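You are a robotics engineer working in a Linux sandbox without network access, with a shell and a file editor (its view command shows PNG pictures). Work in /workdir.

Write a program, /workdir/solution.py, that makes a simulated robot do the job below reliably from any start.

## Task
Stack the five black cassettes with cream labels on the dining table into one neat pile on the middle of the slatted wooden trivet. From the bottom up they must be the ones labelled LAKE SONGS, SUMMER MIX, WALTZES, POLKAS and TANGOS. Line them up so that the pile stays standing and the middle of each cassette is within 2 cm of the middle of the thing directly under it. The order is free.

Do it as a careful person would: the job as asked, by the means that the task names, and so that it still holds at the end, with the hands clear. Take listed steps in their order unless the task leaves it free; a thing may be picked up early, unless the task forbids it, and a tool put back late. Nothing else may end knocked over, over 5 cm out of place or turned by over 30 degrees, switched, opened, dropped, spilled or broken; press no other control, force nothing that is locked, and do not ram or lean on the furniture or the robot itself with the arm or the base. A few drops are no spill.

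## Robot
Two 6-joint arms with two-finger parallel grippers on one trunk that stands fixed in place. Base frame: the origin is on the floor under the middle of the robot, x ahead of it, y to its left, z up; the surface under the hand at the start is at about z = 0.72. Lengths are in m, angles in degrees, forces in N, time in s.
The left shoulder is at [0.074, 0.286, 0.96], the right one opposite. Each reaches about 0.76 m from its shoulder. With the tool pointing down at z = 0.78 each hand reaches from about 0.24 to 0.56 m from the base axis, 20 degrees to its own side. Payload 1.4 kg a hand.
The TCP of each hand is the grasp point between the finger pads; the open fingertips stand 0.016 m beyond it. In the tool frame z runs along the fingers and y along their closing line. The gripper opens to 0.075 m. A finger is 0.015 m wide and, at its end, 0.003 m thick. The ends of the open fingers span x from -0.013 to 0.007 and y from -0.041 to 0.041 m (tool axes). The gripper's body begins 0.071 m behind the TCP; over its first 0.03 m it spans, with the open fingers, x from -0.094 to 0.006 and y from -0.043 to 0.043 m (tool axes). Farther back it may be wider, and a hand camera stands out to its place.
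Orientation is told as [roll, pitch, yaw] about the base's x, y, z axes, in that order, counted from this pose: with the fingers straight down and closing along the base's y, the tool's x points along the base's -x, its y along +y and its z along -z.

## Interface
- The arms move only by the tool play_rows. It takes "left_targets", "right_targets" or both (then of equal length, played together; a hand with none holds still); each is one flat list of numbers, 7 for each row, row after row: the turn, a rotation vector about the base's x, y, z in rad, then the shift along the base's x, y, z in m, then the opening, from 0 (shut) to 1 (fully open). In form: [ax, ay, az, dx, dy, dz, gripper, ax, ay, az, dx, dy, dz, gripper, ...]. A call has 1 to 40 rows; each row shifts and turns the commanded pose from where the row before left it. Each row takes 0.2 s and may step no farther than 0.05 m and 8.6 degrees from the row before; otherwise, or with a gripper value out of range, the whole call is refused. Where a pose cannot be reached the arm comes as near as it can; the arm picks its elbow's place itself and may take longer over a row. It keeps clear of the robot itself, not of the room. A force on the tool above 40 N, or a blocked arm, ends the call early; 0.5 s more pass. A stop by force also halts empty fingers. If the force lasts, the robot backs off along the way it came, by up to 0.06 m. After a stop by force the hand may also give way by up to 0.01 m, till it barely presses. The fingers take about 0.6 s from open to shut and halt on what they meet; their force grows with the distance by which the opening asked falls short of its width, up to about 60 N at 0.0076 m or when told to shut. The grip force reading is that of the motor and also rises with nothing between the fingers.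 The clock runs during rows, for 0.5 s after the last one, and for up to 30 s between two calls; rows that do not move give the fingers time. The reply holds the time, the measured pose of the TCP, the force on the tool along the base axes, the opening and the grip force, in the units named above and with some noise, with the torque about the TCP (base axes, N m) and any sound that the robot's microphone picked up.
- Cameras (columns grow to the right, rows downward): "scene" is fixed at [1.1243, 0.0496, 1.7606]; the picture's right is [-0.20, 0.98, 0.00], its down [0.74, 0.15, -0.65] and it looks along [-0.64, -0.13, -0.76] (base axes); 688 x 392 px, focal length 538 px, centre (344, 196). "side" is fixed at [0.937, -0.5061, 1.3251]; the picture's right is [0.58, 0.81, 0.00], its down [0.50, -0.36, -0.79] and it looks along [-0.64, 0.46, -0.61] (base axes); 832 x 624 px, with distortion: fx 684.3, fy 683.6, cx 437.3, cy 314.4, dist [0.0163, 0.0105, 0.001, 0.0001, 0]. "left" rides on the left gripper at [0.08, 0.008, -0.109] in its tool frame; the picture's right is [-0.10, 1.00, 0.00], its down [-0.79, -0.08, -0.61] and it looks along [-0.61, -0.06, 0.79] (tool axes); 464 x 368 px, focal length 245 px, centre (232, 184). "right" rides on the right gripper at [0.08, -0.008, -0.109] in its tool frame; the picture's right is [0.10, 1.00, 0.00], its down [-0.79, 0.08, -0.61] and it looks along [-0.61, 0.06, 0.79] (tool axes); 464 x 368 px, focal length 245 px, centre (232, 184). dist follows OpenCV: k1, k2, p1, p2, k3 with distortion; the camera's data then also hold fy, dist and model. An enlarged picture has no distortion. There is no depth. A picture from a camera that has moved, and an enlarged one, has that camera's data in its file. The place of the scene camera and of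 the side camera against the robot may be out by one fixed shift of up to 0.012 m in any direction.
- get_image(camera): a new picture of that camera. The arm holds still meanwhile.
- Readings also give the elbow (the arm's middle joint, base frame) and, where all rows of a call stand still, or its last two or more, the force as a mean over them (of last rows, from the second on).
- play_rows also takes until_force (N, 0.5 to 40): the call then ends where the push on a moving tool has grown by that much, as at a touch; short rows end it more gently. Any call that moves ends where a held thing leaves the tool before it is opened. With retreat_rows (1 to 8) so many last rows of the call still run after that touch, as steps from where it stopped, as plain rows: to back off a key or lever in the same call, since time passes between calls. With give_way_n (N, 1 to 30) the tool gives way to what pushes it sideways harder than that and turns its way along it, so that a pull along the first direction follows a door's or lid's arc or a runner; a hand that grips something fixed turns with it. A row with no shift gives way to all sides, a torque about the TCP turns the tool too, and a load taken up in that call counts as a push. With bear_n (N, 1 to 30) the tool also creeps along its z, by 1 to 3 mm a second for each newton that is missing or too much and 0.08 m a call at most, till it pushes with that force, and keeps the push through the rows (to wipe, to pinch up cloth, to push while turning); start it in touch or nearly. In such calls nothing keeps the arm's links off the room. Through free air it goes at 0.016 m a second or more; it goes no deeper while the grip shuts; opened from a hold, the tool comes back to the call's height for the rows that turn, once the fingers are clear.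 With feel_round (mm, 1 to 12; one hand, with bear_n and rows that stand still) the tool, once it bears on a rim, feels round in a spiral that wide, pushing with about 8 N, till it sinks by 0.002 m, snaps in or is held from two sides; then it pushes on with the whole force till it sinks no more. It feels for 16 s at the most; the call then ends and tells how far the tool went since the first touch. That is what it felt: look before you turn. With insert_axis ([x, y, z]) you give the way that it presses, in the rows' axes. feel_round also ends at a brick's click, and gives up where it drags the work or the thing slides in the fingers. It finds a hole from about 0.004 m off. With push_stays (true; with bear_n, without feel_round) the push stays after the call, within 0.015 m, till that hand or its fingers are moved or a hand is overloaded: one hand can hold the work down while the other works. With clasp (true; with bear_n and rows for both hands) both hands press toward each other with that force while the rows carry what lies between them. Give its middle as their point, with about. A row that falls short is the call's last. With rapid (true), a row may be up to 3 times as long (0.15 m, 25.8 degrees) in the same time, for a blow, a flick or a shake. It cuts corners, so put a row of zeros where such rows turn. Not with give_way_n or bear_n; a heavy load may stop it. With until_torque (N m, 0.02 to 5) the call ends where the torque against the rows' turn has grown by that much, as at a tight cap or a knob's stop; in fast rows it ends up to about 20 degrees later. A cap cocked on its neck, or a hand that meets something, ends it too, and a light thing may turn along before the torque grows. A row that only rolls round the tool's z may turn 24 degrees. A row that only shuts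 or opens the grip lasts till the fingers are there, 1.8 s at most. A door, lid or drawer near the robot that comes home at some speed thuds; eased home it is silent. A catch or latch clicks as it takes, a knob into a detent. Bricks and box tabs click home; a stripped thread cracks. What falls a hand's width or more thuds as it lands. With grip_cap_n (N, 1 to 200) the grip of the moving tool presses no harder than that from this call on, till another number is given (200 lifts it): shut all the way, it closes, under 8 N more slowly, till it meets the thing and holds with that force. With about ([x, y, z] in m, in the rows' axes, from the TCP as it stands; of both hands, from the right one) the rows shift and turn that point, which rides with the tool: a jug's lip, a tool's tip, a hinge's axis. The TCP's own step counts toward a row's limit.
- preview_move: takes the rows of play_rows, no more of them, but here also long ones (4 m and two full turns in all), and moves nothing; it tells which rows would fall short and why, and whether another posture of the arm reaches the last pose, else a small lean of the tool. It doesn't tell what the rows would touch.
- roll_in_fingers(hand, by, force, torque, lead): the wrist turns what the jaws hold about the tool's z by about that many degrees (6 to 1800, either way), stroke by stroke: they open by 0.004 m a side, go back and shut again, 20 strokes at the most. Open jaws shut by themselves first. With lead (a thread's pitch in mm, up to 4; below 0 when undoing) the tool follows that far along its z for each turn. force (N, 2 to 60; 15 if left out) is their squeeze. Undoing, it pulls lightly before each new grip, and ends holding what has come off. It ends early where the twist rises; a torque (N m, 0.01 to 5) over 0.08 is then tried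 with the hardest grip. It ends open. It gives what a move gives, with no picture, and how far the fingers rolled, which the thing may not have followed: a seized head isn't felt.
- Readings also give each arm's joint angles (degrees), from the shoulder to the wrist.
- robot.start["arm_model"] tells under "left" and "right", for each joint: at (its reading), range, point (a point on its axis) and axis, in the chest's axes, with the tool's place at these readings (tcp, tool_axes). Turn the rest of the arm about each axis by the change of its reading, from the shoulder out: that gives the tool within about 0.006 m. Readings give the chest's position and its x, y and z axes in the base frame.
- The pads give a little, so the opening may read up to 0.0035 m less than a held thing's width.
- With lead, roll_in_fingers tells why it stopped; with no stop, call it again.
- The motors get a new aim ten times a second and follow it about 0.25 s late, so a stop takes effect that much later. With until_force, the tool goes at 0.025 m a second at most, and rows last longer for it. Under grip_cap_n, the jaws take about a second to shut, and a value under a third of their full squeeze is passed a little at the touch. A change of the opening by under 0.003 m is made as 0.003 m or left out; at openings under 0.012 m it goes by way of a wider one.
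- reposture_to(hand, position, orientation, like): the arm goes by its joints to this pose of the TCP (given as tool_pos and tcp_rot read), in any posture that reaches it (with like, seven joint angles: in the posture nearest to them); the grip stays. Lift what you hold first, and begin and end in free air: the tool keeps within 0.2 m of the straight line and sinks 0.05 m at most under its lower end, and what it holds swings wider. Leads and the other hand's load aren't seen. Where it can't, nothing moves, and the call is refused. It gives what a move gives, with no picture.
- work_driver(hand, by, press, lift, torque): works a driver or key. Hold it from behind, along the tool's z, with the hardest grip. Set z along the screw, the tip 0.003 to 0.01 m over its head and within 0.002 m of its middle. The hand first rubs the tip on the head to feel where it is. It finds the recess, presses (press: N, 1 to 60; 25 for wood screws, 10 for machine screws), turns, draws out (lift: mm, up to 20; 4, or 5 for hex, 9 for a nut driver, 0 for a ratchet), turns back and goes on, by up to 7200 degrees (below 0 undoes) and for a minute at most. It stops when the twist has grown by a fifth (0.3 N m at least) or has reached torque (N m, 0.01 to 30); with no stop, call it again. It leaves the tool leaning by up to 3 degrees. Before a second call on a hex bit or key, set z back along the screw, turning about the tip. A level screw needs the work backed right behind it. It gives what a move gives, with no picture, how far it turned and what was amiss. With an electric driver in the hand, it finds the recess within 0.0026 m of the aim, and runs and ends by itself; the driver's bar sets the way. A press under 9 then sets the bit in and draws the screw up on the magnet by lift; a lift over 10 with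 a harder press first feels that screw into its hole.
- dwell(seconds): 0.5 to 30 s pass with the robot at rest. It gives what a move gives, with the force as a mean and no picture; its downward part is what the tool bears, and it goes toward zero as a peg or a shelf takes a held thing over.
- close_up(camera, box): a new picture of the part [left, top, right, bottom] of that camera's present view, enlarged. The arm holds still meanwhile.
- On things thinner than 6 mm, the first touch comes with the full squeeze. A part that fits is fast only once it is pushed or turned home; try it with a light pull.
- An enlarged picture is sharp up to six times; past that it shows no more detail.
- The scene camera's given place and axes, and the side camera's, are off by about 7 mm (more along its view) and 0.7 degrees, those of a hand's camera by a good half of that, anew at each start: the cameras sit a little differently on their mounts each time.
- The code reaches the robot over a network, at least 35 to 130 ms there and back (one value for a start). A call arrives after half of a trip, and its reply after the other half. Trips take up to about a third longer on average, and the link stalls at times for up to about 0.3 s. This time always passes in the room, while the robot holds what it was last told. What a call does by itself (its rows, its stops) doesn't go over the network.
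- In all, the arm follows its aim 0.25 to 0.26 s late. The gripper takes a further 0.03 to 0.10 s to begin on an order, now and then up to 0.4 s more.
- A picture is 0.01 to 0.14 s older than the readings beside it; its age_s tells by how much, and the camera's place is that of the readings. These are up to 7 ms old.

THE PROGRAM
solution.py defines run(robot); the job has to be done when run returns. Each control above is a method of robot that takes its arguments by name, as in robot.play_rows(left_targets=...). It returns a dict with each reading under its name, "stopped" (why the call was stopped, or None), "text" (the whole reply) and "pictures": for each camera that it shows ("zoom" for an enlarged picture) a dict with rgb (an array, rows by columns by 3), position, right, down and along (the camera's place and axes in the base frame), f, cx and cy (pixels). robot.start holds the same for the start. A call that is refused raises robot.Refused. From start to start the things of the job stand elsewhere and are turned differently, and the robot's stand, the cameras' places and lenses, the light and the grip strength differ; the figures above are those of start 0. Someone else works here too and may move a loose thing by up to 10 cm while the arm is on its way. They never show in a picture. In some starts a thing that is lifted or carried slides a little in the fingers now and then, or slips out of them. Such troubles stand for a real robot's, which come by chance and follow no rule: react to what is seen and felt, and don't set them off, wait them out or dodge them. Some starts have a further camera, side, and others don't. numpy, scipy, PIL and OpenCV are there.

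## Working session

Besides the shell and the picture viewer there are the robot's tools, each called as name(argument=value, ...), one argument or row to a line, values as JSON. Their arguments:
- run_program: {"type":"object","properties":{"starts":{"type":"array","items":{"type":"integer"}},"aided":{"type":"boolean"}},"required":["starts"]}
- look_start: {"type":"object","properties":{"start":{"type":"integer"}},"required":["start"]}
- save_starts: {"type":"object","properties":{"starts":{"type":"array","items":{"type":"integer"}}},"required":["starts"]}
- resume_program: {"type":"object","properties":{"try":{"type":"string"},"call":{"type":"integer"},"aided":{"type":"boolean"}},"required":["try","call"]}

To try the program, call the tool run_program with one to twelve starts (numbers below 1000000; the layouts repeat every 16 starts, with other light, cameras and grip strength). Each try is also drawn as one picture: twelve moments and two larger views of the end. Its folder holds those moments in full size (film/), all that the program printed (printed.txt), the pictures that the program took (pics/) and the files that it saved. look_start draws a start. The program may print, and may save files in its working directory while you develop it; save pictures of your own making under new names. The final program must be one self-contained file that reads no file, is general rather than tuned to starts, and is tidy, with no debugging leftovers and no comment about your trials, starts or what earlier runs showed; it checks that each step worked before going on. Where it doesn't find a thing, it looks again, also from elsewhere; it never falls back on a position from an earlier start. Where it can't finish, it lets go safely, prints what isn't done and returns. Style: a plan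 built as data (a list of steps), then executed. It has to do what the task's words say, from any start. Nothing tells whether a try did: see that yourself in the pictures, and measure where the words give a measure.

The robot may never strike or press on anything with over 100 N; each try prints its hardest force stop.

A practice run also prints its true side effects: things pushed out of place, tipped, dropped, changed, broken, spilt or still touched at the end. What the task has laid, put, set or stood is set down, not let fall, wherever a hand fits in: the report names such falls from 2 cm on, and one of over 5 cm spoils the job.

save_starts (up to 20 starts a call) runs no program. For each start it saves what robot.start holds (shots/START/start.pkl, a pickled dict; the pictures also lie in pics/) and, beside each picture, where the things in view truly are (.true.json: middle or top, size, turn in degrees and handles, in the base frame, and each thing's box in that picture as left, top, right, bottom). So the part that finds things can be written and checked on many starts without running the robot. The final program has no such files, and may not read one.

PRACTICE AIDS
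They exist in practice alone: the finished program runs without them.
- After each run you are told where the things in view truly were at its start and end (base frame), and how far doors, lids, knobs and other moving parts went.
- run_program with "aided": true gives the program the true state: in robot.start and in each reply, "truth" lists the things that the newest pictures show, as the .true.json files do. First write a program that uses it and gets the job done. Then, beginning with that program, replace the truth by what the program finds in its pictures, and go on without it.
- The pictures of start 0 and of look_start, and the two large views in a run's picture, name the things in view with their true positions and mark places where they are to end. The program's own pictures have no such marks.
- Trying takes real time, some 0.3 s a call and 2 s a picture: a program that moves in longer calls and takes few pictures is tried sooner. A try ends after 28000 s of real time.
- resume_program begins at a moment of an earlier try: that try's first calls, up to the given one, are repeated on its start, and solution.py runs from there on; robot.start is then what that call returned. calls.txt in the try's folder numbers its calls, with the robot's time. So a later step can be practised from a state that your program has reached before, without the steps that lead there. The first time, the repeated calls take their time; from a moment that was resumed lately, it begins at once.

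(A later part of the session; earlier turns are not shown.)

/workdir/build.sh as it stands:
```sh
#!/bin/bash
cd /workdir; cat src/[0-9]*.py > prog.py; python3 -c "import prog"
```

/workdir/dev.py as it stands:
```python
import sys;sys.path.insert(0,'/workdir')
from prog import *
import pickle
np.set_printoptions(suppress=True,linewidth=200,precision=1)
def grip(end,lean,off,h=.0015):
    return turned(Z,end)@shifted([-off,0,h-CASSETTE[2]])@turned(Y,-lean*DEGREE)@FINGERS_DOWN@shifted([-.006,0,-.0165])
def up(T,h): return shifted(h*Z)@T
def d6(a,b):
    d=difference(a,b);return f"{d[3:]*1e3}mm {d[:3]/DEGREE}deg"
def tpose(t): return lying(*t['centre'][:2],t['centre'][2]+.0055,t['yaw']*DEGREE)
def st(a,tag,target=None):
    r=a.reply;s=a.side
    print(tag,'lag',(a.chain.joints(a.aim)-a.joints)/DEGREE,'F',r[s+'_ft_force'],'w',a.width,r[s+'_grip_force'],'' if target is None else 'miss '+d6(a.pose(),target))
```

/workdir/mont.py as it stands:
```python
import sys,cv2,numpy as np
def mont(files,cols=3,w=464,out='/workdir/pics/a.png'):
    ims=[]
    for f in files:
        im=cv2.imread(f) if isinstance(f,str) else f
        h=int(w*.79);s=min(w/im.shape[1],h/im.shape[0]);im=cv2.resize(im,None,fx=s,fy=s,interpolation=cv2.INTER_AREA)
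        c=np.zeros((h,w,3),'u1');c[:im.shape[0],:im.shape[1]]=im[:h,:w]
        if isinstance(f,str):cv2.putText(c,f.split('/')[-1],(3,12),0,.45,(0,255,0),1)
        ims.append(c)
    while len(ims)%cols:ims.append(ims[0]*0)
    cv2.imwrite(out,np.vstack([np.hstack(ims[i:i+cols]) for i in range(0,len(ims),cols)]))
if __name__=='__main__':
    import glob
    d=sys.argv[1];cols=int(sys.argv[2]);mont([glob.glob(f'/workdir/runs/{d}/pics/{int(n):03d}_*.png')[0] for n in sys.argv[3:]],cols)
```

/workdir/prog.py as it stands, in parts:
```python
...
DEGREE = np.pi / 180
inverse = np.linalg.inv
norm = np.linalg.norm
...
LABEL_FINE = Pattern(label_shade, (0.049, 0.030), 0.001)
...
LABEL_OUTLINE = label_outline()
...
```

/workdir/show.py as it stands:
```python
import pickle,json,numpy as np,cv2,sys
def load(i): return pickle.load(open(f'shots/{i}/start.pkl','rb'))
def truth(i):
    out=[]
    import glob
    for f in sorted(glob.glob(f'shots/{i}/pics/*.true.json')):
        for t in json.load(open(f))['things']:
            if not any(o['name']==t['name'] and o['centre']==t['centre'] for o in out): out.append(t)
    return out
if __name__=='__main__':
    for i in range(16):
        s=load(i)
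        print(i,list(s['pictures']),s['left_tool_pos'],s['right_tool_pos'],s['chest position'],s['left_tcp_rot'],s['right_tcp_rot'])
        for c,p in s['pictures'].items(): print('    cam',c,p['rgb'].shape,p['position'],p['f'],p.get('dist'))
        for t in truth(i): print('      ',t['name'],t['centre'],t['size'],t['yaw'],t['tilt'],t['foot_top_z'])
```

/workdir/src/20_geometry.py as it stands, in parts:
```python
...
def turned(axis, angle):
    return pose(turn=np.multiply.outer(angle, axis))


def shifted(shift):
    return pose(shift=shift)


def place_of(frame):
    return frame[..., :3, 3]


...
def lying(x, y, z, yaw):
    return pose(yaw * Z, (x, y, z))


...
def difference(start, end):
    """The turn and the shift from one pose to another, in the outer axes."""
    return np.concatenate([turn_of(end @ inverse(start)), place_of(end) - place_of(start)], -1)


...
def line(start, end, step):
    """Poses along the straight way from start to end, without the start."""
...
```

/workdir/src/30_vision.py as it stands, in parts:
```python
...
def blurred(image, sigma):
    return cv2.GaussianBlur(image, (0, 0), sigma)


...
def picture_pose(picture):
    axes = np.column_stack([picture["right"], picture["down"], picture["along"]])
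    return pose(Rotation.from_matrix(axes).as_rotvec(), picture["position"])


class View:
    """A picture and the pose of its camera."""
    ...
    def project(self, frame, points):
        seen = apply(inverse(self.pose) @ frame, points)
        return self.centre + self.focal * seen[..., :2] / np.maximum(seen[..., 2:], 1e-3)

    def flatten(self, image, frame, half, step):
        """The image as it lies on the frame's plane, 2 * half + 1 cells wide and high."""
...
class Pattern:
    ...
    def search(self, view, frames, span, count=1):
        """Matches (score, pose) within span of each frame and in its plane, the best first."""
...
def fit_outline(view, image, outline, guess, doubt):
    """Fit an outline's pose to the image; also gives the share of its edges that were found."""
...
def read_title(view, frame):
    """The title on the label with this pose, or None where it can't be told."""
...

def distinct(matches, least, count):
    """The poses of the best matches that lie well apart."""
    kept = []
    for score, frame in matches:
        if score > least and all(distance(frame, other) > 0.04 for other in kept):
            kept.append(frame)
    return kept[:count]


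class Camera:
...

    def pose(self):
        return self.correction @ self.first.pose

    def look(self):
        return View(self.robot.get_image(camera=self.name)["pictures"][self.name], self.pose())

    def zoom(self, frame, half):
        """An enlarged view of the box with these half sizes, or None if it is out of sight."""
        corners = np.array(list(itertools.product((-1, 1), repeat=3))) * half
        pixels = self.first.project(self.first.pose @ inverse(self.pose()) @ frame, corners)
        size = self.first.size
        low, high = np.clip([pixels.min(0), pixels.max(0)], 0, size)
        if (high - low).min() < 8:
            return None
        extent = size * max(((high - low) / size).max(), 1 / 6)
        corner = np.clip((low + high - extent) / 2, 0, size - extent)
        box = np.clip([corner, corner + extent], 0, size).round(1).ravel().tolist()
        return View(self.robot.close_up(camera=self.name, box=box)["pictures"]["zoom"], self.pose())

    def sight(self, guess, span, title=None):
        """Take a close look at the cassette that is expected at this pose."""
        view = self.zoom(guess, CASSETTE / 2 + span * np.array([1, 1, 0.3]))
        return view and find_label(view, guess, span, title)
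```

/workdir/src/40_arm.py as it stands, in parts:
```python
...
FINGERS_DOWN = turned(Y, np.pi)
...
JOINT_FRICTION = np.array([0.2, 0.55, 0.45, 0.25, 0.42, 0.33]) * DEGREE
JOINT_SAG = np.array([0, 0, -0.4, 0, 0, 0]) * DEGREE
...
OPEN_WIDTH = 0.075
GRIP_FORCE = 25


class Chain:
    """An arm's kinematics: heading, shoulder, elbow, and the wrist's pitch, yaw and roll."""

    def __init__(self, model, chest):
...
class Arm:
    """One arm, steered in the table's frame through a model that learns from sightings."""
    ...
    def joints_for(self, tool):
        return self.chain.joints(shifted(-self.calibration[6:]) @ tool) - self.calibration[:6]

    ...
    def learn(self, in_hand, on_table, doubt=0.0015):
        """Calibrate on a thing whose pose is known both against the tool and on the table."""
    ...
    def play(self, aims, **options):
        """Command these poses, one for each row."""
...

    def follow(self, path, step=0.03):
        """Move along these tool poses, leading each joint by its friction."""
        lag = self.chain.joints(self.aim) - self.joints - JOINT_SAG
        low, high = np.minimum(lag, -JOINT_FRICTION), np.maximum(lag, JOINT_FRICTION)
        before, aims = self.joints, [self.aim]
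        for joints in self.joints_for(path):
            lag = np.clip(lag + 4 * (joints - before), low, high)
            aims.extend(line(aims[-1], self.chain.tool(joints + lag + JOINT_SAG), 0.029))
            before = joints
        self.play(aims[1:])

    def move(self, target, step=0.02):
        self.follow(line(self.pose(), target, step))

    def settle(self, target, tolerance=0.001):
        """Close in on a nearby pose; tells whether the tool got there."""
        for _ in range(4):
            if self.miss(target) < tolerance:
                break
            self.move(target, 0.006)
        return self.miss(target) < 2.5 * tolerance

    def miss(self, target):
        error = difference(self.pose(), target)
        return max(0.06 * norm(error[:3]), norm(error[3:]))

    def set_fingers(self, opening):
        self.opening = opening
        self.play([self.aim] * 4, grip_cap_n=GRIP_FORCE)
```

View /workdir/pics/a.png

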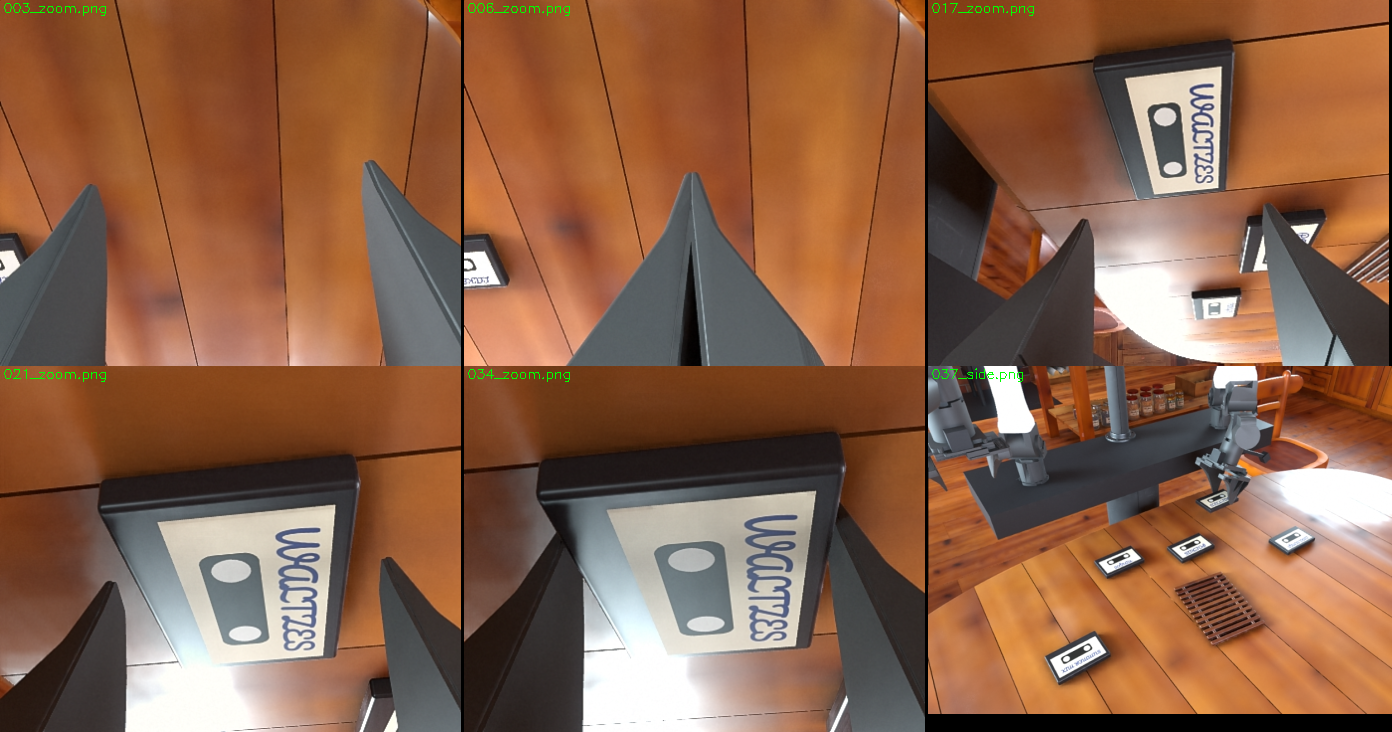

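```bash
cd /workdir; python3 - <<'E'
s=open('src/40_arm.py').read()
s=s.replace('''    def pose(self):
        return self.arm.pose() @ self.correction @ self.mount
''','''    def pose(self):
        return self.arm.pose() @ self.correction @ self.mount

    def find_fingers(self):
        """Correct the camera's place on the gripper from where it sees the open fingertips."""
        views = []
        for opening in (0, 1):
            self.arm.set_fingers(opening)
            views.append(self.zoom(self.arm.pose() @ shifted(0.01 * Z), (0.01, 0.058, 0.01)))
        shut, view = views
        moved = np.clip(norm(blurred(view.rgb - shut.rgb, 1), axis=2) / 20 - 0.5, 0, 1)
        tool, fingers = self.arm.pose(), [FINGER_OUTLINE * (1, side, 1) for side in (-1, 1)]
        tips = [match_silhouette(moved, view.project(tool, finger)) for finger in fingers]

        def errors(shift):
            expected = view.project(tool @ shifted(-shift), np.array(fingers)[:, 0])
            return (expected - tips).ravel()

        fit = least_squares(errors, np.zeros(3))
        self.dbg = (moved, fit.x, fit.fun)
        if np.abs(fit.fun).max() > 2 or norm(fit.x) > 0.012:
            return False
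        self.correction = shifted(fit.x) @ self.correction
        return True
''')
s=s.replace('''GRIP_FORCE = 25
''','''GRIP_FORCE = 25
# The corners of an open finger's end in the tool's frame, the tip first.
FINGER_OUTLINE = 0.001 * np.array([
    (5, 39, 16), (5, 40.4, 14.5), (5, 44.1, -5.5), (-22, 37.5, -1), (-15, 37.5, 7.7),
    (-9.4, 37.5, 14), (-6.5, 37.5, 16.2), (-4, 37.5, 16.8), (4, 37.5, 16.2)])
''')
s=s.replace('''    def follow(self, path, step=0.03):
        """Move along these tool poses, leading each joint by its friction."""
        lag = self.chain.joints(self.aim) - self.joints - JOINT_SAG
        low, high = np.minimum(lag, -JOINT_FRICTION), np.maximum(lag, JOINT_FRICTION)
        before, aims = self.joints, [self.aim]
        for joints in self.joints_for(path):
            lag = np.clip(lag + 4 * (joints - before), low, high)
            aims.extend(line(aims[-1], self.chain.tool(joints + lag + JOINT_SAG), 0.029))
            before = joints
        self.play(aims[1:])

    def move(self, target, step=0.02):
        self.follow(line(self.pose(), target, step))
''','''    def follow(self, path, effort=1.0):
        """Move along these tool poses, leading each joint by its friction on the way."""
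        friction = effort * JOINT_FRICTION
        before, lead, aims = self.joints, 0, [self.aim]
        for joints in self.joints_for(path):
            lead = np.clip(lead + 4 * effort * (joints - before), -friction, friction)
            aims.extend(line(aims[-1], self.chain.tool(joints + lead + JOINT_SAG), 0.029))
            before = joints
        self.play(aims[1:] + [aims[-1], self.chain.tool(before + JOINT_SAG)])

    def move(self, target, step=0.02, effort=1.0):
        self.follow(line(self.pose(), target, step), effort)
''')
s=s.replace('''        for _ in range(4):
            if self.miss(target) < tolerance:
                break
            self.move(target, 0.006)
''','''        for effort in (1.0, 1.2, 1.5, 1.8):
            if self.miss(target) < tolerance:
                break
            self.move(target, 0.004, effort)
''')
open('src/40_arm.py','w').write(s)
s=open('src/30_vision.py').read()
s=s.replace('''def distinct(''','''def match_silhouette(mask, corners, half=30, reach=40):
    """Where in the mask the first of these corners lies, going by the shape around it."""
    near = np.round(corners[0]).astype(int)
    shape = np.zeros((2 * half + 1, 2 * half + 1), np.uint8)
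    cv2.fillPoly(shape, [np.int32(16 * (corners - near + half))], 255, cv2.LINE_AA, shift=4)
    patch = cv2.getRectSubPix(mask, (2 * (half + reach) + 1,) * 2, near.astype(float))
    misfit = cv2.matchTemplate(patch, blurred(np.float32(shape / 255), 1), cv2.TM_SQDIFF)
    return corners[0] + cv2.minMaxLoc(misfit)[2] - reach


def distinct(''')
open('src/30_vision.py','w').write(s)
E
./build.sh
cat > solution.py <<'E'
import sys;sys.path.insert(0,'/workdir')
from dev import *
def servo(a,C,g,W):
    for h in(.07,.025):
        T=up(C@g,h);T[:2,3]-=(h-.025)*.6*(-(C@g)[:2,0]/norm((C@g)[:2,0]));a.move(T,.025 if h>.05 else .01)
        s=a.camera.sight(C,.04 if h>.05 else .015)
        if s is None: print('no sight',h);continue
        print(h,s.title,round(s.quality,2),d6(C,s.pose));ih=inverse(a.pose())@s.pose;a.learn(ih,W);C=a.pose()@ih
    return C
def inhand(a,g,tag):
    s=a.camera.sight(a.pose()@inverse(g),.008);print(tag,s and (round(s.quality,2),d6(inverse(g),inverse(a.pose())@s.pose)))
def run(robot):
    A={s:Arm(robot,s) for s in('left','right')};L=A['left'];R=A['right']
    cs=[t for t in robot.start['truth'] if t['name']=='cassette']
    P={}
    for a,sg in((L,1),(R,-1)):
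        P[a]=shifted([.25,.45*sg,1.0])@FINGERS_DOWN;a.move(P[a],.028)
        ok=a.camera.find_fingers();print(a.side,ok,a.camera.dbg[1]*1e3,a.camera.dbg[2]);cv2.imwrite(a.side+'.png',np.uint8(a.camera.dbg[0]*255))
    a=L;W=tpose(cs[2]);g=grip(0,48,.035,.002);C=servo(a,W,g,W)
    a.settle(up(C@g,.015));a.move(C@g,.004);a.settle(C@g);st(a,'down',C@g);inhand(a,g,'before')
    a.set_fingers(0);st(a,'closed');inhand(a,g,'closed');a.move(up(C@g,.03),.01);inhand(a,g,'lifted');robot.get_image(camera='side')
    a.move(up(C@turned(Z,.6)@g,.03),.02);a.move(up(C@g,.03),.02);inhand(a,g,'swung')
    for h in(.003,.001,-.001,-.003,-.005):
        a.move(up(C@g,h),.006);st(a,f'lower{h}',up(C@g,h))
    a.play([a.chain.tool(a.joints+JOINT_SAG)]*2);a.set_fingers(1);a.move(up(C@g,.04),.008)
    for lean in(0,30,52,56,60):
        g=grip(0,lean,.03,0);a.move(up(C@g,.035));a.move(up(C@g,.012),.008);o=[]
        for h in np.arange(.009,-.004,-.003):
            a.move(up(C@g,h),.004);z=(place_of(a.pose())-place_of(C@g))[2];o.append(z*1e3)
            if z-h>.003:break
        print('lean',lean,'tip z',np.array(o),'cam z %.1f'%((a.camera.pose()[2,3]-.72)*1e3),'F',a.reply['left_ft_force'])
        if lean==60:robot.close_up(camera='side',box=[400,120,680,330])
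        a.move(up(C@g,.04),.01)
    a.move(P[a],.028)
    a=R;W=tpose(cs[1]);g=grip(np.pi/2,20,.0,.002);C=servo(a,W,g,W);g=grip(np.pi/2,20,-.044,.003)
    a.move(up(C@g,.02));a.settle(up(C@g,.015));a.move(C@g,.004);st(a,'hook',C@g);robot.get_image(camera='side')
    T=shifted([-.06,0,0])@C@g;a.move(T,.006);st(a,'pulled',T);robot.get_image(camera='side');a.move(up(shifted([.005,0,0])@T,.05),.01);a.move(P[a],.028)
E
```

```text
(no output)
```

run_program(
  starts=[0,18],
  aided=true,
)

```text
start 0: the program ran to its end; ended at 148 s after 93 calls; force stops 0; side effects: none; picture: runs/007_start0/film.png
truly, at the start (base frame, m): cassette middle [0.49, 0.176, 0.725], turned -90.0 degrees; slatted trivet middle [0.547, -0.118, 0.724], turned 171.0 degrees; cassette middle [0.496, -0.404, 0.725], turned -90.0 degrees; cassette middle [0.283, 0.102, 0.725], turned -90.0 degrees; cassette middle [0.367, -0.048, 0.725], turned -90.0 degrees; cassette middle [0.311, -0.216, 0.725], turned -90.0 degrees
truly, at the end (base frame, m): cassette middle [0.49, 0.176, 0.725], turned -90.0 degrees; slatted trivet middle [0.547, -0.118, 0.724], turned 171.0 degrees; cassette middle [0.452, -0.405, 0.725], turned -90.0 degrees; cassette middle [0.364, 0.132, 0.725], turned -95.0 degrees; cassette middle [0.367, -0.048, 0.725], turned -90.0 degrees; cassette middle [0.311, -0.216, 0.725], turned -90.0 degrees
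left True [-2.5  0.5 -1.1] [-0.  -0.3  0.   0.3]
right True [-2.8 -2.   2.2] [-0.1  0.7  0.1 -0.7]
0.07 WALTZES 0.6 [ 0.9 -0.7 -3. ]mm [0.9 1.5 0.4]deg
no sight 0.025
down lag [-0.4  0.2  0.3  0.9  1.6 -0.8] F [-1.7, -0.8, 0.4] w 0.0748 0.0 miss [-9.1  4.6 -5.7]mm [1.9 2.  0.7]deg
before None
closed lag [-0.2  0.2  0.2 -0.3  0.  -0.1] F [0.1, 0.6, 1.5] w 0.0 14.0 
closed None
lifted None
swung None
lower0.003 lag [ 0.  -0.1 -0.  -0.6 -0.  -0.1] F [-1.0, -1.1, -2.5] w 0.0 14.5 miss [ 0.  -0.1  0.4]mm [-0.1 -0.3  0. ]deg
lower0.001 lag [-0.1  0.1  0.1 -0.7 -0.  -0.1] F [-0.6, -0.3, 0.1] w 0.0 14.9 miss [-2.   0.1 -0.9]mm [-0.1  0.  -0. ]deg
lower-0.001 lag [-0.1  0.  -0.2 -0.3 -0.  -0.1] F [-0.7, 0.4, -1.4] w 0.0 14.3 miss [-0.7 -0.3 -0.2]mm [-0.  -0.1 -0. ]deg
lower-0.003 lag [ 0.1  0.2 -0.3 -0.1 -0.1  0.1] F [-0.7, 0.7, -0.4] w 0.0 14.7 miss [-1.1  0.3 -0.9]mm [-0.1  0.1 -0.1]deg
lower-0.005 lag [-0.3  0.2 -0.2 -0.2  0.2 -0.2] F [0.7, 0.3, -0.2] w 0.0 14.3 miss [-2.5 -0.2 -1.5]mm [ 0.2  0.4 -0.1]deg
lean 0 tip z [10.5  6.3  3.3  1.   0.1] cam z 125.5 F [-1.0, 0.8, 1.8]
lean 30 tip z [10.4  7.2  4.1  0.9 -0.4] cam z 72.6 F [-3.6, 0.2, 1.8]
lean 52 tip z [ 9.4  4.4  2.9 -0.3 -1.7] cam z 19.2 F [-1.7, -0.3, 1.0]
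lean 56 tip z [ 8.8  4.8  3.2  0.1 -0.9] cam z 10.7 F [-2.7, 0.5, 5.0]
lean 60 tip z [11.3 10.8] cam z 12.2 F [-1.4, 0.2, 9.0]
0.07 SUMMER MIX 0.96 [ 4.2 -0.4 -0.8]mm [0.3 0.2 0.1]deg
0.025 SUMMER MIX 0.94 [0.4 0.7 0.9]mm [ 0.1 -0.1  0.1]deg
hook lag [ 0.1  0.1  0.  -0.1 -0.1  0.1] F [6.5, -1.2, -1.0] w 0.075 0.0 miss [-2.5  1.7 -2.6]mm [0.  0.5 0. ]deg
pulled lag [-0.2 -0.1 -0.3  0.7  0.1 -0. ] F [-0.2, 0.2, -0.8] w 0.075 0.0 miss [-3.4 -0.2  0. ]mm [ 0.2  0.6 -0.1]deg

start 18: the program ran to its end; ended at 142 s after 92 calls; force stops 0; side effects: none; picture: runs/007_start18/film.png
truly, at the start (base frame, m): cassette middle [0.48, 0.241, 0.725], turned -90.0 degrees; slatted trivet middle [0.525, 0.025, 0.724], turned 63.0 degrees; cassette middle [0.476, -0.301, 0.725], turned -90.0 degrees; cassette middle [0.277, 0.091, 0.725], turned -90.0 degrees; cassette middle [0.353, -0.042, 0.725], turned -90.0 degrees; cassette middle [0.387, -0.168, 0.725], turned -90.0 degrees
truly, at the end (base frame, m): cassette middle [0.48, 0.241, 0.725], turned -90.0 degrees; slatted trivet middle [0.525, 0.025, 0.724], turned 63.0 degrees; cassette middle [0.431, -0.302, 0.725], turned -90.0 degrees; cassette middle [0.282, 0.088, 0.725], turned -90.0 degrees; cassette middle [0.353, -0.042, 0.725], turned -90.0 degrees; cassette middle [0.387, -0.168, 0.725], turned -90.0 degrees
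left True [-5.8 -2.3 -0.1] [-0.1 -1.4  0.1  1.4]
right True [-2.6 -1.3  0.1] [ 0.1 -0.7 -0.1  0.8]
0.07 WALTZES 0.64 [-0.1 -3.1 -0. ]mm [-0.4  1.6 -1.1]deg
0.025 WALTZES 0.37 [-0.3 -0.3 -0.1]mm [-0.   0.  -0.1]deg
down lag [ 0.1 -0.5  0.2  0.1  0.   0.3] F [2.1, 0.5, -2.3] w 0.0749 0.1 miss [-2.3  1.6  0.7]mm [ 0.1 -0.1 -0.1]deg
before None
closed lag [ 0.2 -0.3  0.1 -0.  -0.1  0.3] F [0.6, 0.0, 0.5] w 0.0631 21.5 
closed None
lifted None
swung (np.float64(0.34), '[-0.1  1.4 -0.5]mm [ 0.1 -0.1  0.3]deg')
lower0.003 lag [-0.1  0.1 -0.8  0.2 -0.4  0.2] F [-1.2, -0.4, 0.3] w 0.0631 21.2 miss [ 1.5 -1.8  1. ]mm [-0.4 -0.1 -0.3]deg
lower0.001 lag [ 0.1 -0.2 -0.1  0.2 -0.3 -0.1] F [3.1, -0.3, -1.6] w 0.0631 21.2 miss [-2.7  0.2  0.5]mm [-0.2  0.5  0. ]deg
lower-0.001 lag [ 0.   0.1 -0.3 -0.1  0.   0.1] F [-0.7, 0.0, 0.6] w 0.0631 21.0 miss [-0.9  0.5 -0.8]mm [ 0.1  0.1 -0. ]deg
lower-0.003 lag [ 0.2  0.6 -0.4 -0.2  0.3  0.1] F [1.2, 0.3, 1.3] w 0.0631 21.5 miss [-1.   1.8 -3. ]mm [0.4 0.3 0.2]deg
lower-0.005 lag [-0.   0.7 -0.3  0.3  0.6  0.5] F [-1.5, 0.2, 3.7] w 0.0631 21.4 miss [-3.   2.6 -4.5]mm [ 0.9  0.4 -0.2]deg
lean 0 tip z [10.   6.5  2.6  1.9  0.8] cam z 125.0 F [-2.6, 2.5, 1.9]
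lean 30 tip z [ 9.5  6.   4.3  0.9 -0.8] cam z 72.6 F [-3.0, 1.0, 2.5]
lean 52 tip z [10.6  6.6  3.9 -0.2 -1.2] cam z 20.9 F [-1.0, -0.2, 1.5]
lean 56 tip z [10.   5.1  3.8  1.6  0.9] cam z 13.0 F [-1.9, -1.0, 4.0]
lean 60 tip z [12.] cam z 14.8 F [-0.7, -1.6, 2.7]
0.07 SUMMER MIX 0.95 [ 3.2 -0.2 -1.7]mm [-0.1  1.  -0.6]deg
0.025 SUMMER MIX 0.92 [-0.1 -0.   0.5]mm [-0.   0.  -0.1]deg
hook lag [-0.   0.6 -0.8  0.3 -0.  -0. ] F [-1.4, -0.1, -0.3] w 0.0749 0.0 miss [-1.1 -0.2 -3.5]mm [-0.   0.5  0. ]deg
pulled lag [ 0.   0.1 -0.4  0.5  0.1 -0.1] F [2.1, -0.1, 0.1] w 0.0749 0.1 miss [-2.8  0.4 -1.5]mm [0.1 0.6 0.1]deg
```

```bash
cd /workdir; ls runs/007_start0/pics/*.png | xargs -n1 basename | tr '\n' ' '; ls runs/007_start18/pics/*.png | xargs -n1 basename | tr '\n' ' '; python3 - <<'E'
import sys,glob;sys.path.insert(0,'/workdir')
from mont import mont
a=sorted(glob.glob('/workdir/runs/007_start0/pics/0[1-9]*_*.png'));b=sorted(glob.glob('/workdir/runs/007_start18/pics/0[1-9]*_*.png'))
mont(a[1:4]+a[6:7]+b[2:4]+b[6:7]+b[8:9]+['/workdir/runs/007_start18/left.png'],3)
E
```

```text
000_left.png 000_right.png 000_scene.png 000_side.png 004_zoom.png 006_zoom.png 010_zoom.png 012_zoom.png 015_zoom.png 017_zoom.png 030_zoom.png 032_zoom.png 035_zoom.png 036_side.png 040_zoom.png 096_zoom.png 101_zoom.png 103_zoom.png 110_side.png 113_side.png 000_left.png 000_right.png 000_scene.png 000_side.png 004_zoom.png 006_zoom.png 010_zoom.png 013_zoom.png 015_zoom.png 018_zoom.png 029_zoom.png 031_zoom.png 033_zoom.png 034_side.png 038_zoom.png 093_zoom.png 098_zoom.png 101_zoom.png 109_side.png 111_side.png 
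```

View /workdir/pics/a.png

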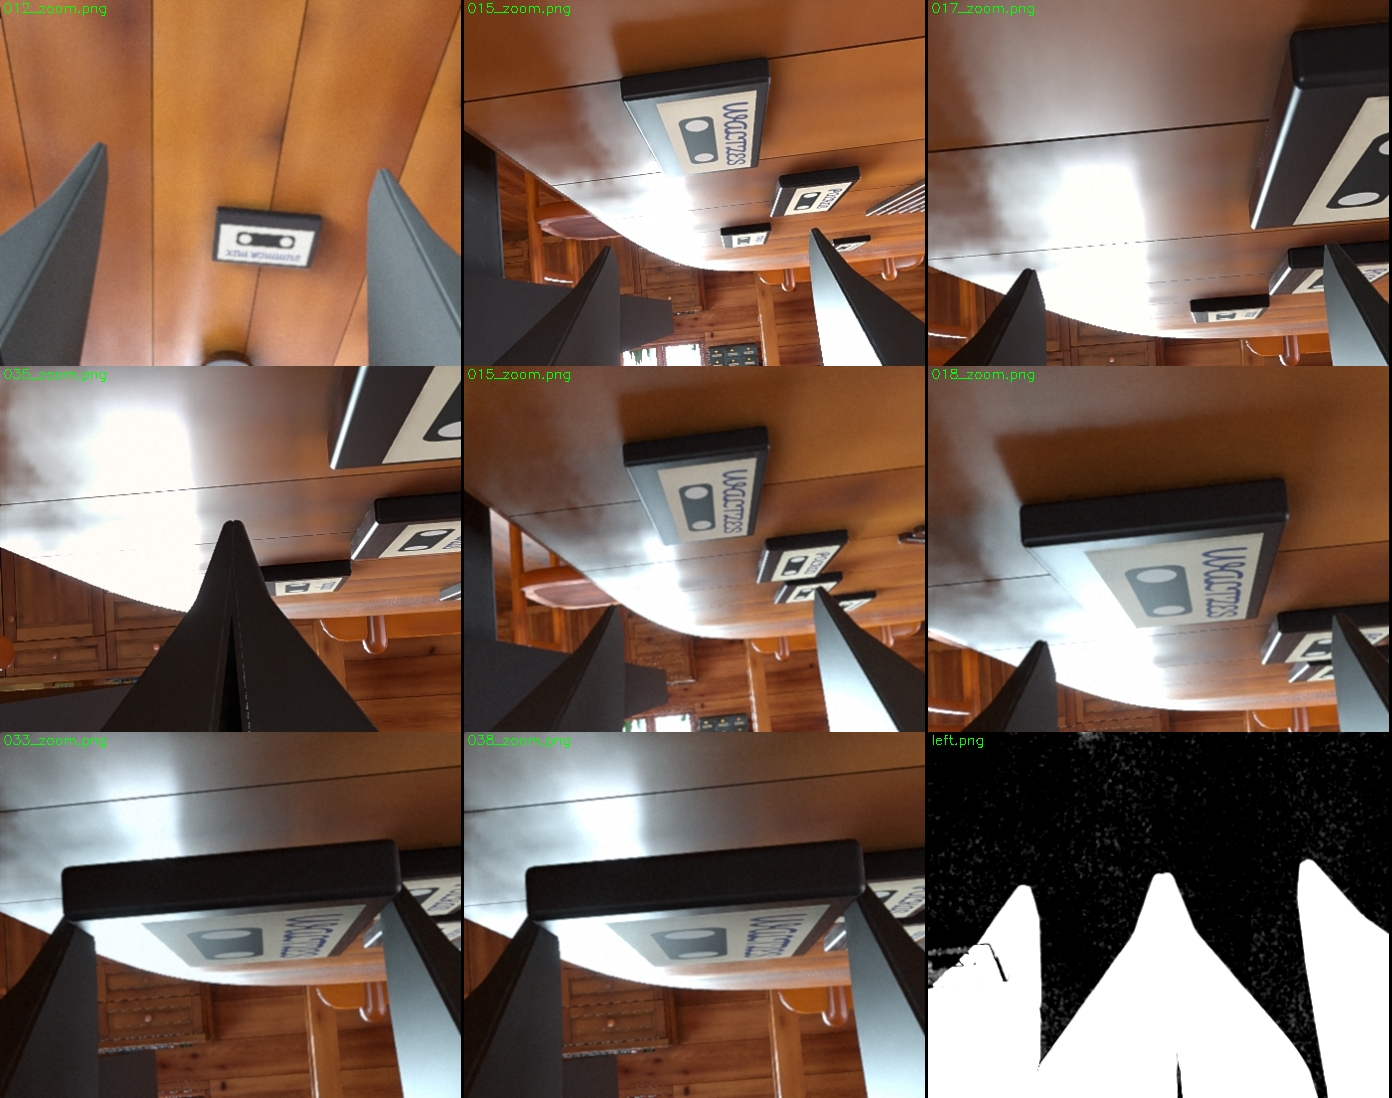

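```bash
cd /workdir; cat > solution.py <<'E'
import sys;sys.path.insert(0,'/workdir')
from dev import *
def run(robot):
    a=Arm(robot,'left');rng=np.random.default_rng(1);log=[]
    play=a.play
    def rec(aims,tag):
        q0=a.joints.copy();play(aims);log.append((tag,q0,a.chain.joints(np.array(aims)),a.joints.copy(),np.array(a.reply['left_joint angles']),a.reply['t']))
    for C,g in((lying(.30,.1,.80,-np.pi/2),grip(0,30,.02)),(lying(.54,.25,.80,-np.pi/2),grip(0,20,.02))):
        T=C@g;a.move(T,.028)
        for i in range(6): rec([T],'still')
        for e in(0,.5,1):
            for keep in(0,1):
                if e==0 and keep:continue
                for i in range(8):
                    G=pose(rng.normal(0,.003,3),[0,0,0])@T;G[:3,3]=T[:3,3]+rng.normal(0,.0015,3)+(.012*Z if i%4==1 else 0)
                    fr=e*JOINT_FRICTION;before,lead,aims=a.joints,0,[]
                    for q in a.joints_for(line(a.pose(),G,.004)):
                        lead=np.clip(lead+4*e*(q-before),-fr,fr);aims.append(a.chain.tool(q+lead+JOINT_SAG));before=q
                    rec(aims+[aims[-1]]+([] if keep else[a.chain.tool(before+JOINT_SAG)]),(e,keep,before))
    pickle.dump((log,a.chain),open('log.pkl','wb'))
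E
```

```text
(no output)
```

run_program(
  starts=[0,18,5],
  aided=true,
)

```text
start 0: the program ran to its end; ended at 131 s after 94 calls; force stops 0; side effects: none; picture: runs/008_start0/film.png
truly, at the start (base frame, m): cassette middle [0.49, 0.176, 0.725], turned -90.0 degrees; slatted trivet middle [0.547, -0.118, 0.724], turned 171.0 degrees; cassette middle [0.496, -0.404, 0.725], turned -90.0 degrees; cassette middle [0.283, 0.102, 0.725], turned -90.0 degrees; cassette middle [0.367, -0.048, 0.725], turned -90.0 degrees; cassette middle [0.311, -0.216, 0.725], turned -90.0 degrees
truly, at the end (base frame, m): cassette middle [0.49, 0.176, 0.725], turned -90.0 degrees; slatted trivet middle [0.547, -0.118, 0.724], turned 171.0 degrees; cassette middle [0.496, -0.404, 0.725], turned -90.0 degrees; cassette middle [0.283, 0.102, 0.725], turned -90.0 degrees; cassette middle [0.367, -0.048, 0.725], turned -90.0 degrees; cassette middle [0.311, -0.216, 0.725], turned -90.0 degrees

start 18: the program ran to its end; ended at 132 s after 94 calls; force stops 0; side effects: none; picture: runs/008_start18/film.png
truly, at the start (base frame, m): cassette middle [0.48, 0.241, 0.725], turned -90.0 degrees; slatted trivet middle [0.525, 0.025, 0.724], turned 63.0 degrees; cassette middle [0.476, -0.301, 0.725], turned -90.0 degrees; cassette middle [0.277, 0.091, 0.725], turned -90.0 degrees; cassette middle [0.353, -0.042, 0.725], turned -90.0 degrees; cassette middle [0.387, -0.168, 0.725], turned -90.0 degrees
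truly, at the end (base frame, m): cassette middle [0.48, 0.241, 0.725], turned -90.0 degrees; slatted trivet middle [0.525, 0.025, 0.724], turned 63.0 degrees; cassette middle [0.476, -0.301, 0.725], turned -90.0 degrees; cassette middle [0.277, 0.091, 0.725], turned -90.0 degrees; cassette middle [0.353, -0.042, 0.725], turned -90.0 degrees; cassette middle [0.387, -0.168, 0.725], turned -90.0 degrees

start 5: the program ran to its end; ended at 132 s after 94 calls; force stops 0; side effects: none; picture: runs/008_start5/film.png
truly, at the start (base frame, m): cassette middle [0.561, 0.255, 0.725], turned -90.0 degrees; slatted trivet middle [0.556, 0.018, 0.724], turned 178.0 degrees; cassette middle [0.551, -0.26, 0.725], turned -90.0 degrees; cassette middle [0.31, 0.182, 0.725], turned -90.0 degrees; cassette middle [0.312, 0.018, 0.725], turned -90.0 degrees; cassette middle [0.418, -0.218, 0.725], turned -90.0 degrees
truly, at the end (base frame, m): cassette middle [0.561, 0.255, 0.725], turned -90.0 degrees; slatted trivet middle [0.556, 0.018, 0.724], turned 178.0 degrees; cassette middle [0.551, -0.26, 0.725], turned -90.0 degrees; cassette middle [0.31, 0.182, 0.725], turned -90.0 degrees; cassette middle [0.312, 0.018, 0.725], turned -90.0 degrees; cassette middle [0.418, -0.218, 0.725], turned -90.0 degrees
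```

```bash
cd /workdir; python3 - <<'E'
from dev import *
import glob
np.set_printoptions(precision=2)
for f in sorted(glob.glob('runs/008_*/log.pkl')):
    log,ch=pickle.load(open(f,'rb'));print(f)
    for l in log[:6]: print('  still',(l[2][-1]-l[3])/DEGREE,l[4],l[5])
    for key in[(0,0),(.5,0),(.5,1),(1,0),(1,1)]:
        L=[l for l in log if l[0]!='still' and l[0][:2]==key]
        E=np.array([difference(ch.tool(l[0][2]),ch.tool(l[3])) for l in L]);dq=np.array([l[3]-l[0][2] for l in L]);mv=np.array([l[0][2]-l[1] for l in L])
        print(key,'rms mm',np.sqrt((E[:,3:]**2).mean(0))*1e3,'mean q',dq.mean(0)/DEGREE,'along',(dq*np.sign(mv)).mean(0)/DEGREE,'sd',dq.std(0)/DEGREE)
E
```

```text
runs/008_start0/log.pkl
  still [ 0.1   0.26 -0.08  0.05 -0.13  0.01] [ 28.9  11.    0.  136.2  17.1  64.2 -57.5] 4.2
  still [ 0.1   0.26 -0.08  0.05 -0.13  0.01] [ 28.9  11.    0.  136.2  17.1  64.2 -57.5] 5.0
  still [ 0.1   0.26 -0.08  0.05 -0.13  0.01] [ 28.9  11.    0.  136.2  17.1  64.2 -57.5] 5.8
  still [ 0.11  0.28 -0.1   0.06 -0.14  0.02] [ 28.9  11.    0.  136.2  17.1  64.2 -57.5] 6.6
  still [ 0.11  0.28 -0.1   0.06 -0.14  0.02] [ 28.9  11.    0.  136.2  17.1  64.2 -57.5] 7.4
  still [ 0.08  0.21 -0.   -0.08 -0.07 -0.05] [ 28.9  11.    0.  136.2  17.1  64.2 -57.5] 8.2
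(0, 0) rms mm [3.39 1.1  4.16] mean q [ 0.03  0.12 -0.88  0.41  0.02  0.01] along [-0.06 -0.31 -0.7  -0.47 -0.13 -0.13] sd [0.1  0.34 0.58 0.48 0.15 0.18]
(0.5, 0) rms mm [2.39 1.02 2.02] mean q [ 0.11  0.27 -0.67  0.28 -0.05  0.1 ] along [-0.04 -0.37 -0.14 -0.08 -0.05 -0.13] sd [0.1  0.4  0.46 0.34 0.13 0.18]
(0.5, 1) rms mm [2.63 0.83 3.28] mean q [ 0.11  0.13 -0.67  0.35 -0.03  0.11] along [-0.06 -0.28 -0.11 -0.03 -0.03 -0.08] sd [0.08 0.34 0.39 0.28 0.11 0.17]
(1, 0) rms mm [1.77 1.   1.88] mean q [ 0.11  0.06 -0.46  0.31  0.05  0.04] along [-0.06 -0.11 -0.26 -0.14  0.02 -0.04] sd [0.07 0.24 0.28 0.24 0.11 0.13]
(1, 1) rms mm [2.31 1.1  2.57] mean q [ 0.16  0.06 -0.59  0.4  -0.09  0.18] along [-0.07 -0.08  0.04 -0.02  0.05  0.05] sd [0.1  0.17 0.31 0.25 0.16 0.16]
runs/008_start18/log.pkl
  still [ 0.07 -0.28  0.23  0.42 -0.1   0.23] [ 28.9  11.4   0.  136.   16.6  64.2 -57.3] 4.6
  still [ 0.11 -0.27  0.19  0.47 -0.11  0.27] [ 28.9  11.4   0.  136.   16.6  64.2 -57.3] 5.5
  still [ 0.11 -0.27  0.19  0.47 -0.11  0.27] [ 28.9  11.4   0.  136.   16.6  64.2 -57.3] 6.3
  still [ 0.12 -0.25  0.17  0.48 -0.11  0.28] [ 28.9  11.4   0.  136.   16.6  64.2 -57.3] 7.1
  still [ 0.12 -0.27  0.16  0.51 -0.11  0.28] [ 28.9  11.4   0.  136.   16.6  64.2 -57.3] 8.0
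  still [ 0.12 -0.27  0.16  0.51 -0.11  0.28] [ 28.9  11.4   0.  136.   16.6  64.2 -57.3] 8.8
(0, 0) rms mm [2.84 2.08 4.08] mean q [-0.17  0.04 -0.5   0.02  0.05 -0.25] along [-0.18 -0.34 -0.48 -0.3  -0.17 -0.28] sd [0.12 0.44 0.42 0.4  0.2  0.18]
(0.5, 0) rms mm [1.33 1.18 2.35] mean q [-0.07  0.03 -0.2  -0.04  0.11 -0.11] along [-0.13 -0.32  0.03  0.07 -0.13 -0.14] sd [0.15 0.38 0.26 0.26 0.16 0.19]
(0.5, 1) rms mm [1.37 1.03 1.96] mean q [-0.11 -0.03 -0.12 -0.06  0.16 -0.17] along [-0.06 -0.22  0.02  0.01 -0.13 -0.14] sd [0.09 0.29 0.23 0.2  0.1  0.16]
(1, 0) rms mm [1.81 1.13 1.78] mean q [-0.11  0.12 -0.41  0.08  0.1  -0.06] along [-0.09 -0.11 -0.12 -0.02 -0.02 -0.01] sd [0.12 0.26 0.31 0.25 0.13 0.18]
(1, 1) rms mm [2.24 1.16 2.14] mean q [-0.07  0.21 -0.5   0.19  0.09 -0.15] along [-0.01 -0.18 -0.08  0.01  0.06  0.04] sd [0.1  0.28 0.28 0.18 0.13 0.18]
runs/008_start5/log.pkl
  still [-0.11  0.14  0.07 -0.17 -0.02 -0.08] [ 28.7  11.1   0.  136.   17.3  64.  -57.7] 4.8
  still [-0.11  0.14  0.07 -0.17 -0.02 -0.08] [ 28.7  11.1   0.  136.   17.3  64.  -57.7] 5.7
  still [-0.11  0.14  0.07 -0.17 -0.02 -0.08] [ 28.7  11.1   0.  136.1  17.3  64.  -57.7] 6.5
  still [-0.1   0.14  0.04 -0.13 -0.03 -0.07] [ 28.7  11.1   0.  136.1  17.3  64.  -57.7] 7.4
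  still [-0.1   0.14  0.04 -0.13 -0.03 -0.07] [ 28.7  11.1   0.  136.1  17.3  64.  -57.7] 8.2
  still [-0.09  0.16  0.02 -0.12 -0.03 -0.06] [ 28.7  11.1   0.  136.1  17.3  64.  -57.7] 9.0
(0, 0) rms mm [2.71 1.1  3.26] mean q [ 0.04 -0.04 -0.36  0.05 -0.02 -0.07] along [-0.06 -0.32 -0.53 -0.33 -0.12 -0.17] sd [0.11 0.36 0.48 0.4  0.15 0.19]
(0.5, 0) rms mm [1.46 1.11 1.96] mean q [ 0.03  0.12 -0.26  0.01 -0.02  0.01] along [-0.11 -0.29 -0.26 -0.23 -0.08 -0.06] sd [0.16 0.31 0.35 0.31 0.12 0.17]
(0.5, 1) rms mm [1.37 1.11 2.15] mean q [-0.01 -0.02 -0.14 -0.04  0.01 -0.04] along [-0.03 -0.27  0.03 -0.01 -0.02 -0.13] sd [0.13 0.32 0.22 0.21 0.1  0.23]
(1, 0) rms mm [1.56 0.74 1.96] mean q [ 0.1  -0.09 -0.12 -0.02 -0.03  0.07] along [-0.07 -0.12  0.1  -0.02 -0.05 -0.06] sd [0.1  0.21 0.2  0.21 0.12 0.14]
(1, 1) rms mm [1.66 0.92 2.17] mean q [ 0.1   0.   -0.17  0.08 -0.01  0.05] along [ 0.   -0.13  0.18  0.08  0.09  0.05] sd [0.09 0.25 0.32 0.25 0.18 0.17]
```

```bash
cd /workdir; python3 - <<'E'
from dev import *
import glob
np.set_printoptions(precision=2)
for f in sorted(glob.glob('runs/008_*/log.pkl')):
    log,ch=pickle.load(open(f,'rb'))
    for part in(log[6:46],log[52:]):
        o=[]
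        for j in range(6):
            def res(x):
                r=[]
                for l in part:
                    q=l[1][j]/DEGREE
                    for c in l[2][:,j]/DEGREE: q=np.clip(q,c-x[1]-x[0],c-x[1]+x[0])
                    r.append(q-l[3][j]/DEGREE)
                return np.array(r)
            b=min((least_squares(res,[b0,0.01]) for b0 in(.1,.3,.5)),key=lambda s:s.cost);o.append([*b.x,b.fun.std()])
        o=np.array(o).T;print(f[9:16],'band',o[0],'bias',o[1],'res',o[2])
log,ch=pickle.load(open('runs/008_start0/log.pkl','rb'))
for l in log[30:42]: print(l[0][:2],[ (np.r_[l[2][:,j],l[3][j]]-l[1][j])/DEGREE for j in(1,2)])
E
```

```text
start0/ band [0.18 0.51 0.42 0.35 0.32 0.29] bias [-0.17 -0.05  0.02 -0.2   0.02 -0.13] res [0.1  0.13 0.17 0.23 0.16 0.14]
start0/ band [0.18 0.78 0.15 0.2  0.29 0.21] bias [-0.12 -0.22  0.5  -0.49  0.03 -0.14] res [0.08 0.14 0.39 0.26 0.1  0.14]
start18 band [0.2  0.58 0.39 0.23 0.4  0.27] bias [ 0.05 -0.12 -0.09 -0.01 -0.11  0.05] res [0.11 0.23 0.24 0.21 0.11 0.18]
start18 band [0.21 0.85 0.3  0.16 0.33 0.25] bias [ 0.14 -0.18 -0.01 -0.06 -0.14  0.21] res [0.08 0.13 0.37 0.31 0.07 0.1 ]
start5/ band [0.25 0.52 0.34 0.28 0.36 0.35] bias [-0.1   0.   -0.16 -0.01  0.13 -0.03] res [0.13 0.13 0.17 0.25 0.12 0.18]
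start5/ band [0.19 0.85 0.35 0.24 0.34 0.3 ] bias [-0.09  0.01 -0.22 -0.01 -0.04 -0.04] res [0.08 0.13 0.3  0.23 0.08 0.11]
(1, 0) [array([0.54, 0.77, 0.77, 0.22, 0.22]), array([0.44, 0.83, 0.83, 0.38, 0.21])]
(1, 0) [array([-1.32, -2.07, -2.82, -3.55, -3.55, -3.  , -2.99]), array([-0.99, -1.14, -1.3 , -1.48, -1.48, -1.03, -1.06])]
(1, 0) [array([1.06, 1.57, 2.11, 2.65, 3.2 , 3.2 , 2.65, 2.48]), array([0.41, 0.75, 1.09, 1.41, 1.73, 1.73, 1.28, 1.52])]
(1, 0) [array([0.15, 0.15, 0.03, 0.07]), array([ 0.17,  0.17, -0.28, -0.09])]
(1, 0) [array([ 0.19,  0.19,  0.04, -0.06]), array([ 0.21,  0.21, -0.24,  0.06])]
(1, 0) [array([-1.2 , -1.85, -2.48, -3.11, -3.11, -2.56, -2.69]), array([-1.02, -1.2 , -1.39, -1.6 , -1.6 , -1.15, -1.01])]
(1, 0) [array([1.3 , 2.07, 2.83, 3.61, 4.39, 4.39, 3.84, 3.99]), array([-0.  ,  0.2 ,  0.25,  0.29,  0.32,  0.32, -0.13, -0.03])]
(1, 0) [array([-1.22, -1.89, -1.89, -1.34, -1.34]), array([0.47, 0.88, 0.88, 0.43, 0.28])]
(1, 1) [array([-0.78, -1.  , -1.22, -1.22, -0.71]), array([0.68, 1.3 , 1.92, 1.92, 1.45])]
(1, 1) [array([-0.82, -1.07, -1.3 , -1.3 , -0.67]), array([-1.62, -2.4 , -3.19, -3.19, -3.16])]
(1, 1) [array([0.98, 1.42, 1.87, 2.34, 2.81, 2.81, 2.35]), array([0.44, 0.81, 1.18, 1.54, 1.89, 1.89, 1.5 ])]
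(1, 1) [array([-0.87, -1.19, -1.19, -0.4 ]), array([0.77, 1.49, 1.49, 0.59])]
```

```bash
cd /workdir; cat >> dev.py <<'E'
import json,glob
from PIL import Image
def loadpic(run,n):
    f=glob.glob(f'/workdir/runs/{run}/pics/{n:03d}_*.png')[0];j=json.load(open(f[:-4]+'.json'));j['rgb']=np.array(Image.open(f).convert('RGB'));return j
E
cat runs/007_start18/pics/033_zoom.json; python3 - <<'E'
from dev import *
import show
s=show.load(2);T=pose(Rotation.from_euler('xyz',s['left_tcp_rot'],degrees=True).as_rotvec(),s['left_tool_pos'])@FINGERS_DOWN
mount=shifted(np.array([-5.8,-2.3,-.1])/1e3)@inverse(T)@picture_pose(s['pictures']['left']);g=grip(0,48,.035,.002);ims=[]
for n in(29,31,33,38):
    v=View(loadpic('007_start18',n),mount);guess=inverse(g)
    for name,start in[('guess',guess)]+[(f'{s:.2f}',m) for s,m in LABEL_FINE.search(v,[guess],.008)]:
        f,sh=fit_outline(v,v.grey,LABEL_OUTLINE,start,(.3,.05));print(n,name,'%.2f %.2f'%(LABEL_FINE.search(v,[f],0)[0][0],sh),d6(guess,f),read_title(v,f))
    ims.append(cv2.resize(v.flatten(v.grey,f,(130,90),.0005),None,fx=1.3,fy=1.3))
cv2.imwrite('pics/a.png',np.uint8(np.hstack(ims)))
E
```

```text
{"position": [0.2903, 0.2672, 0.7791], "right": [0.9952, -0.0853, 0.0479], "down": [-0.0537, -0.0665, 0.9963], "along": [-0.0818, -0.9942, -0.0708], "f": 676.2, "cx": 227.5, "cy": 252.9, "age_s": 0.052}29 guess 0.39 0.72 [ 0.3 -2.8 -1.8]mm [ 0.1 -0.1  0.1]deg WALTZES
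29 0.25 0.39 0.72 [ 0.2 -2.8 -1.7]mm [ 0.1 -0.1  0.1]deg WALTZES
31 guess 0.36 0.74 [-0.5  0.9 -0.4]mm [ 0.2 -0.2  0.2]deg WALTZES
31 0.20 0.19 0.30 [-4.  -8.4  6.3]mm [ 0.1 -0.7  0. ]deg None
33 guess 0.42 0.73 [-0.3  0.9 -0.6]mm [ 0.2 -0.1  0.2]deg WALTZES
33 0.28 0.42 0.73 [-0.4  0.9 -0.6]mm [ 0.2 -0.1  0.2]deg WALTZES
38 guess 0.46 0.72 [-0.4  0.9 -0.5]mm [ 0.2 -0.1  0.2]deg WALTZES
38 0.34 0.46 0.72 [-0.4  0.9 -0.5]mm [ 0.2 -0.2  0.2]deg WALTZES
```

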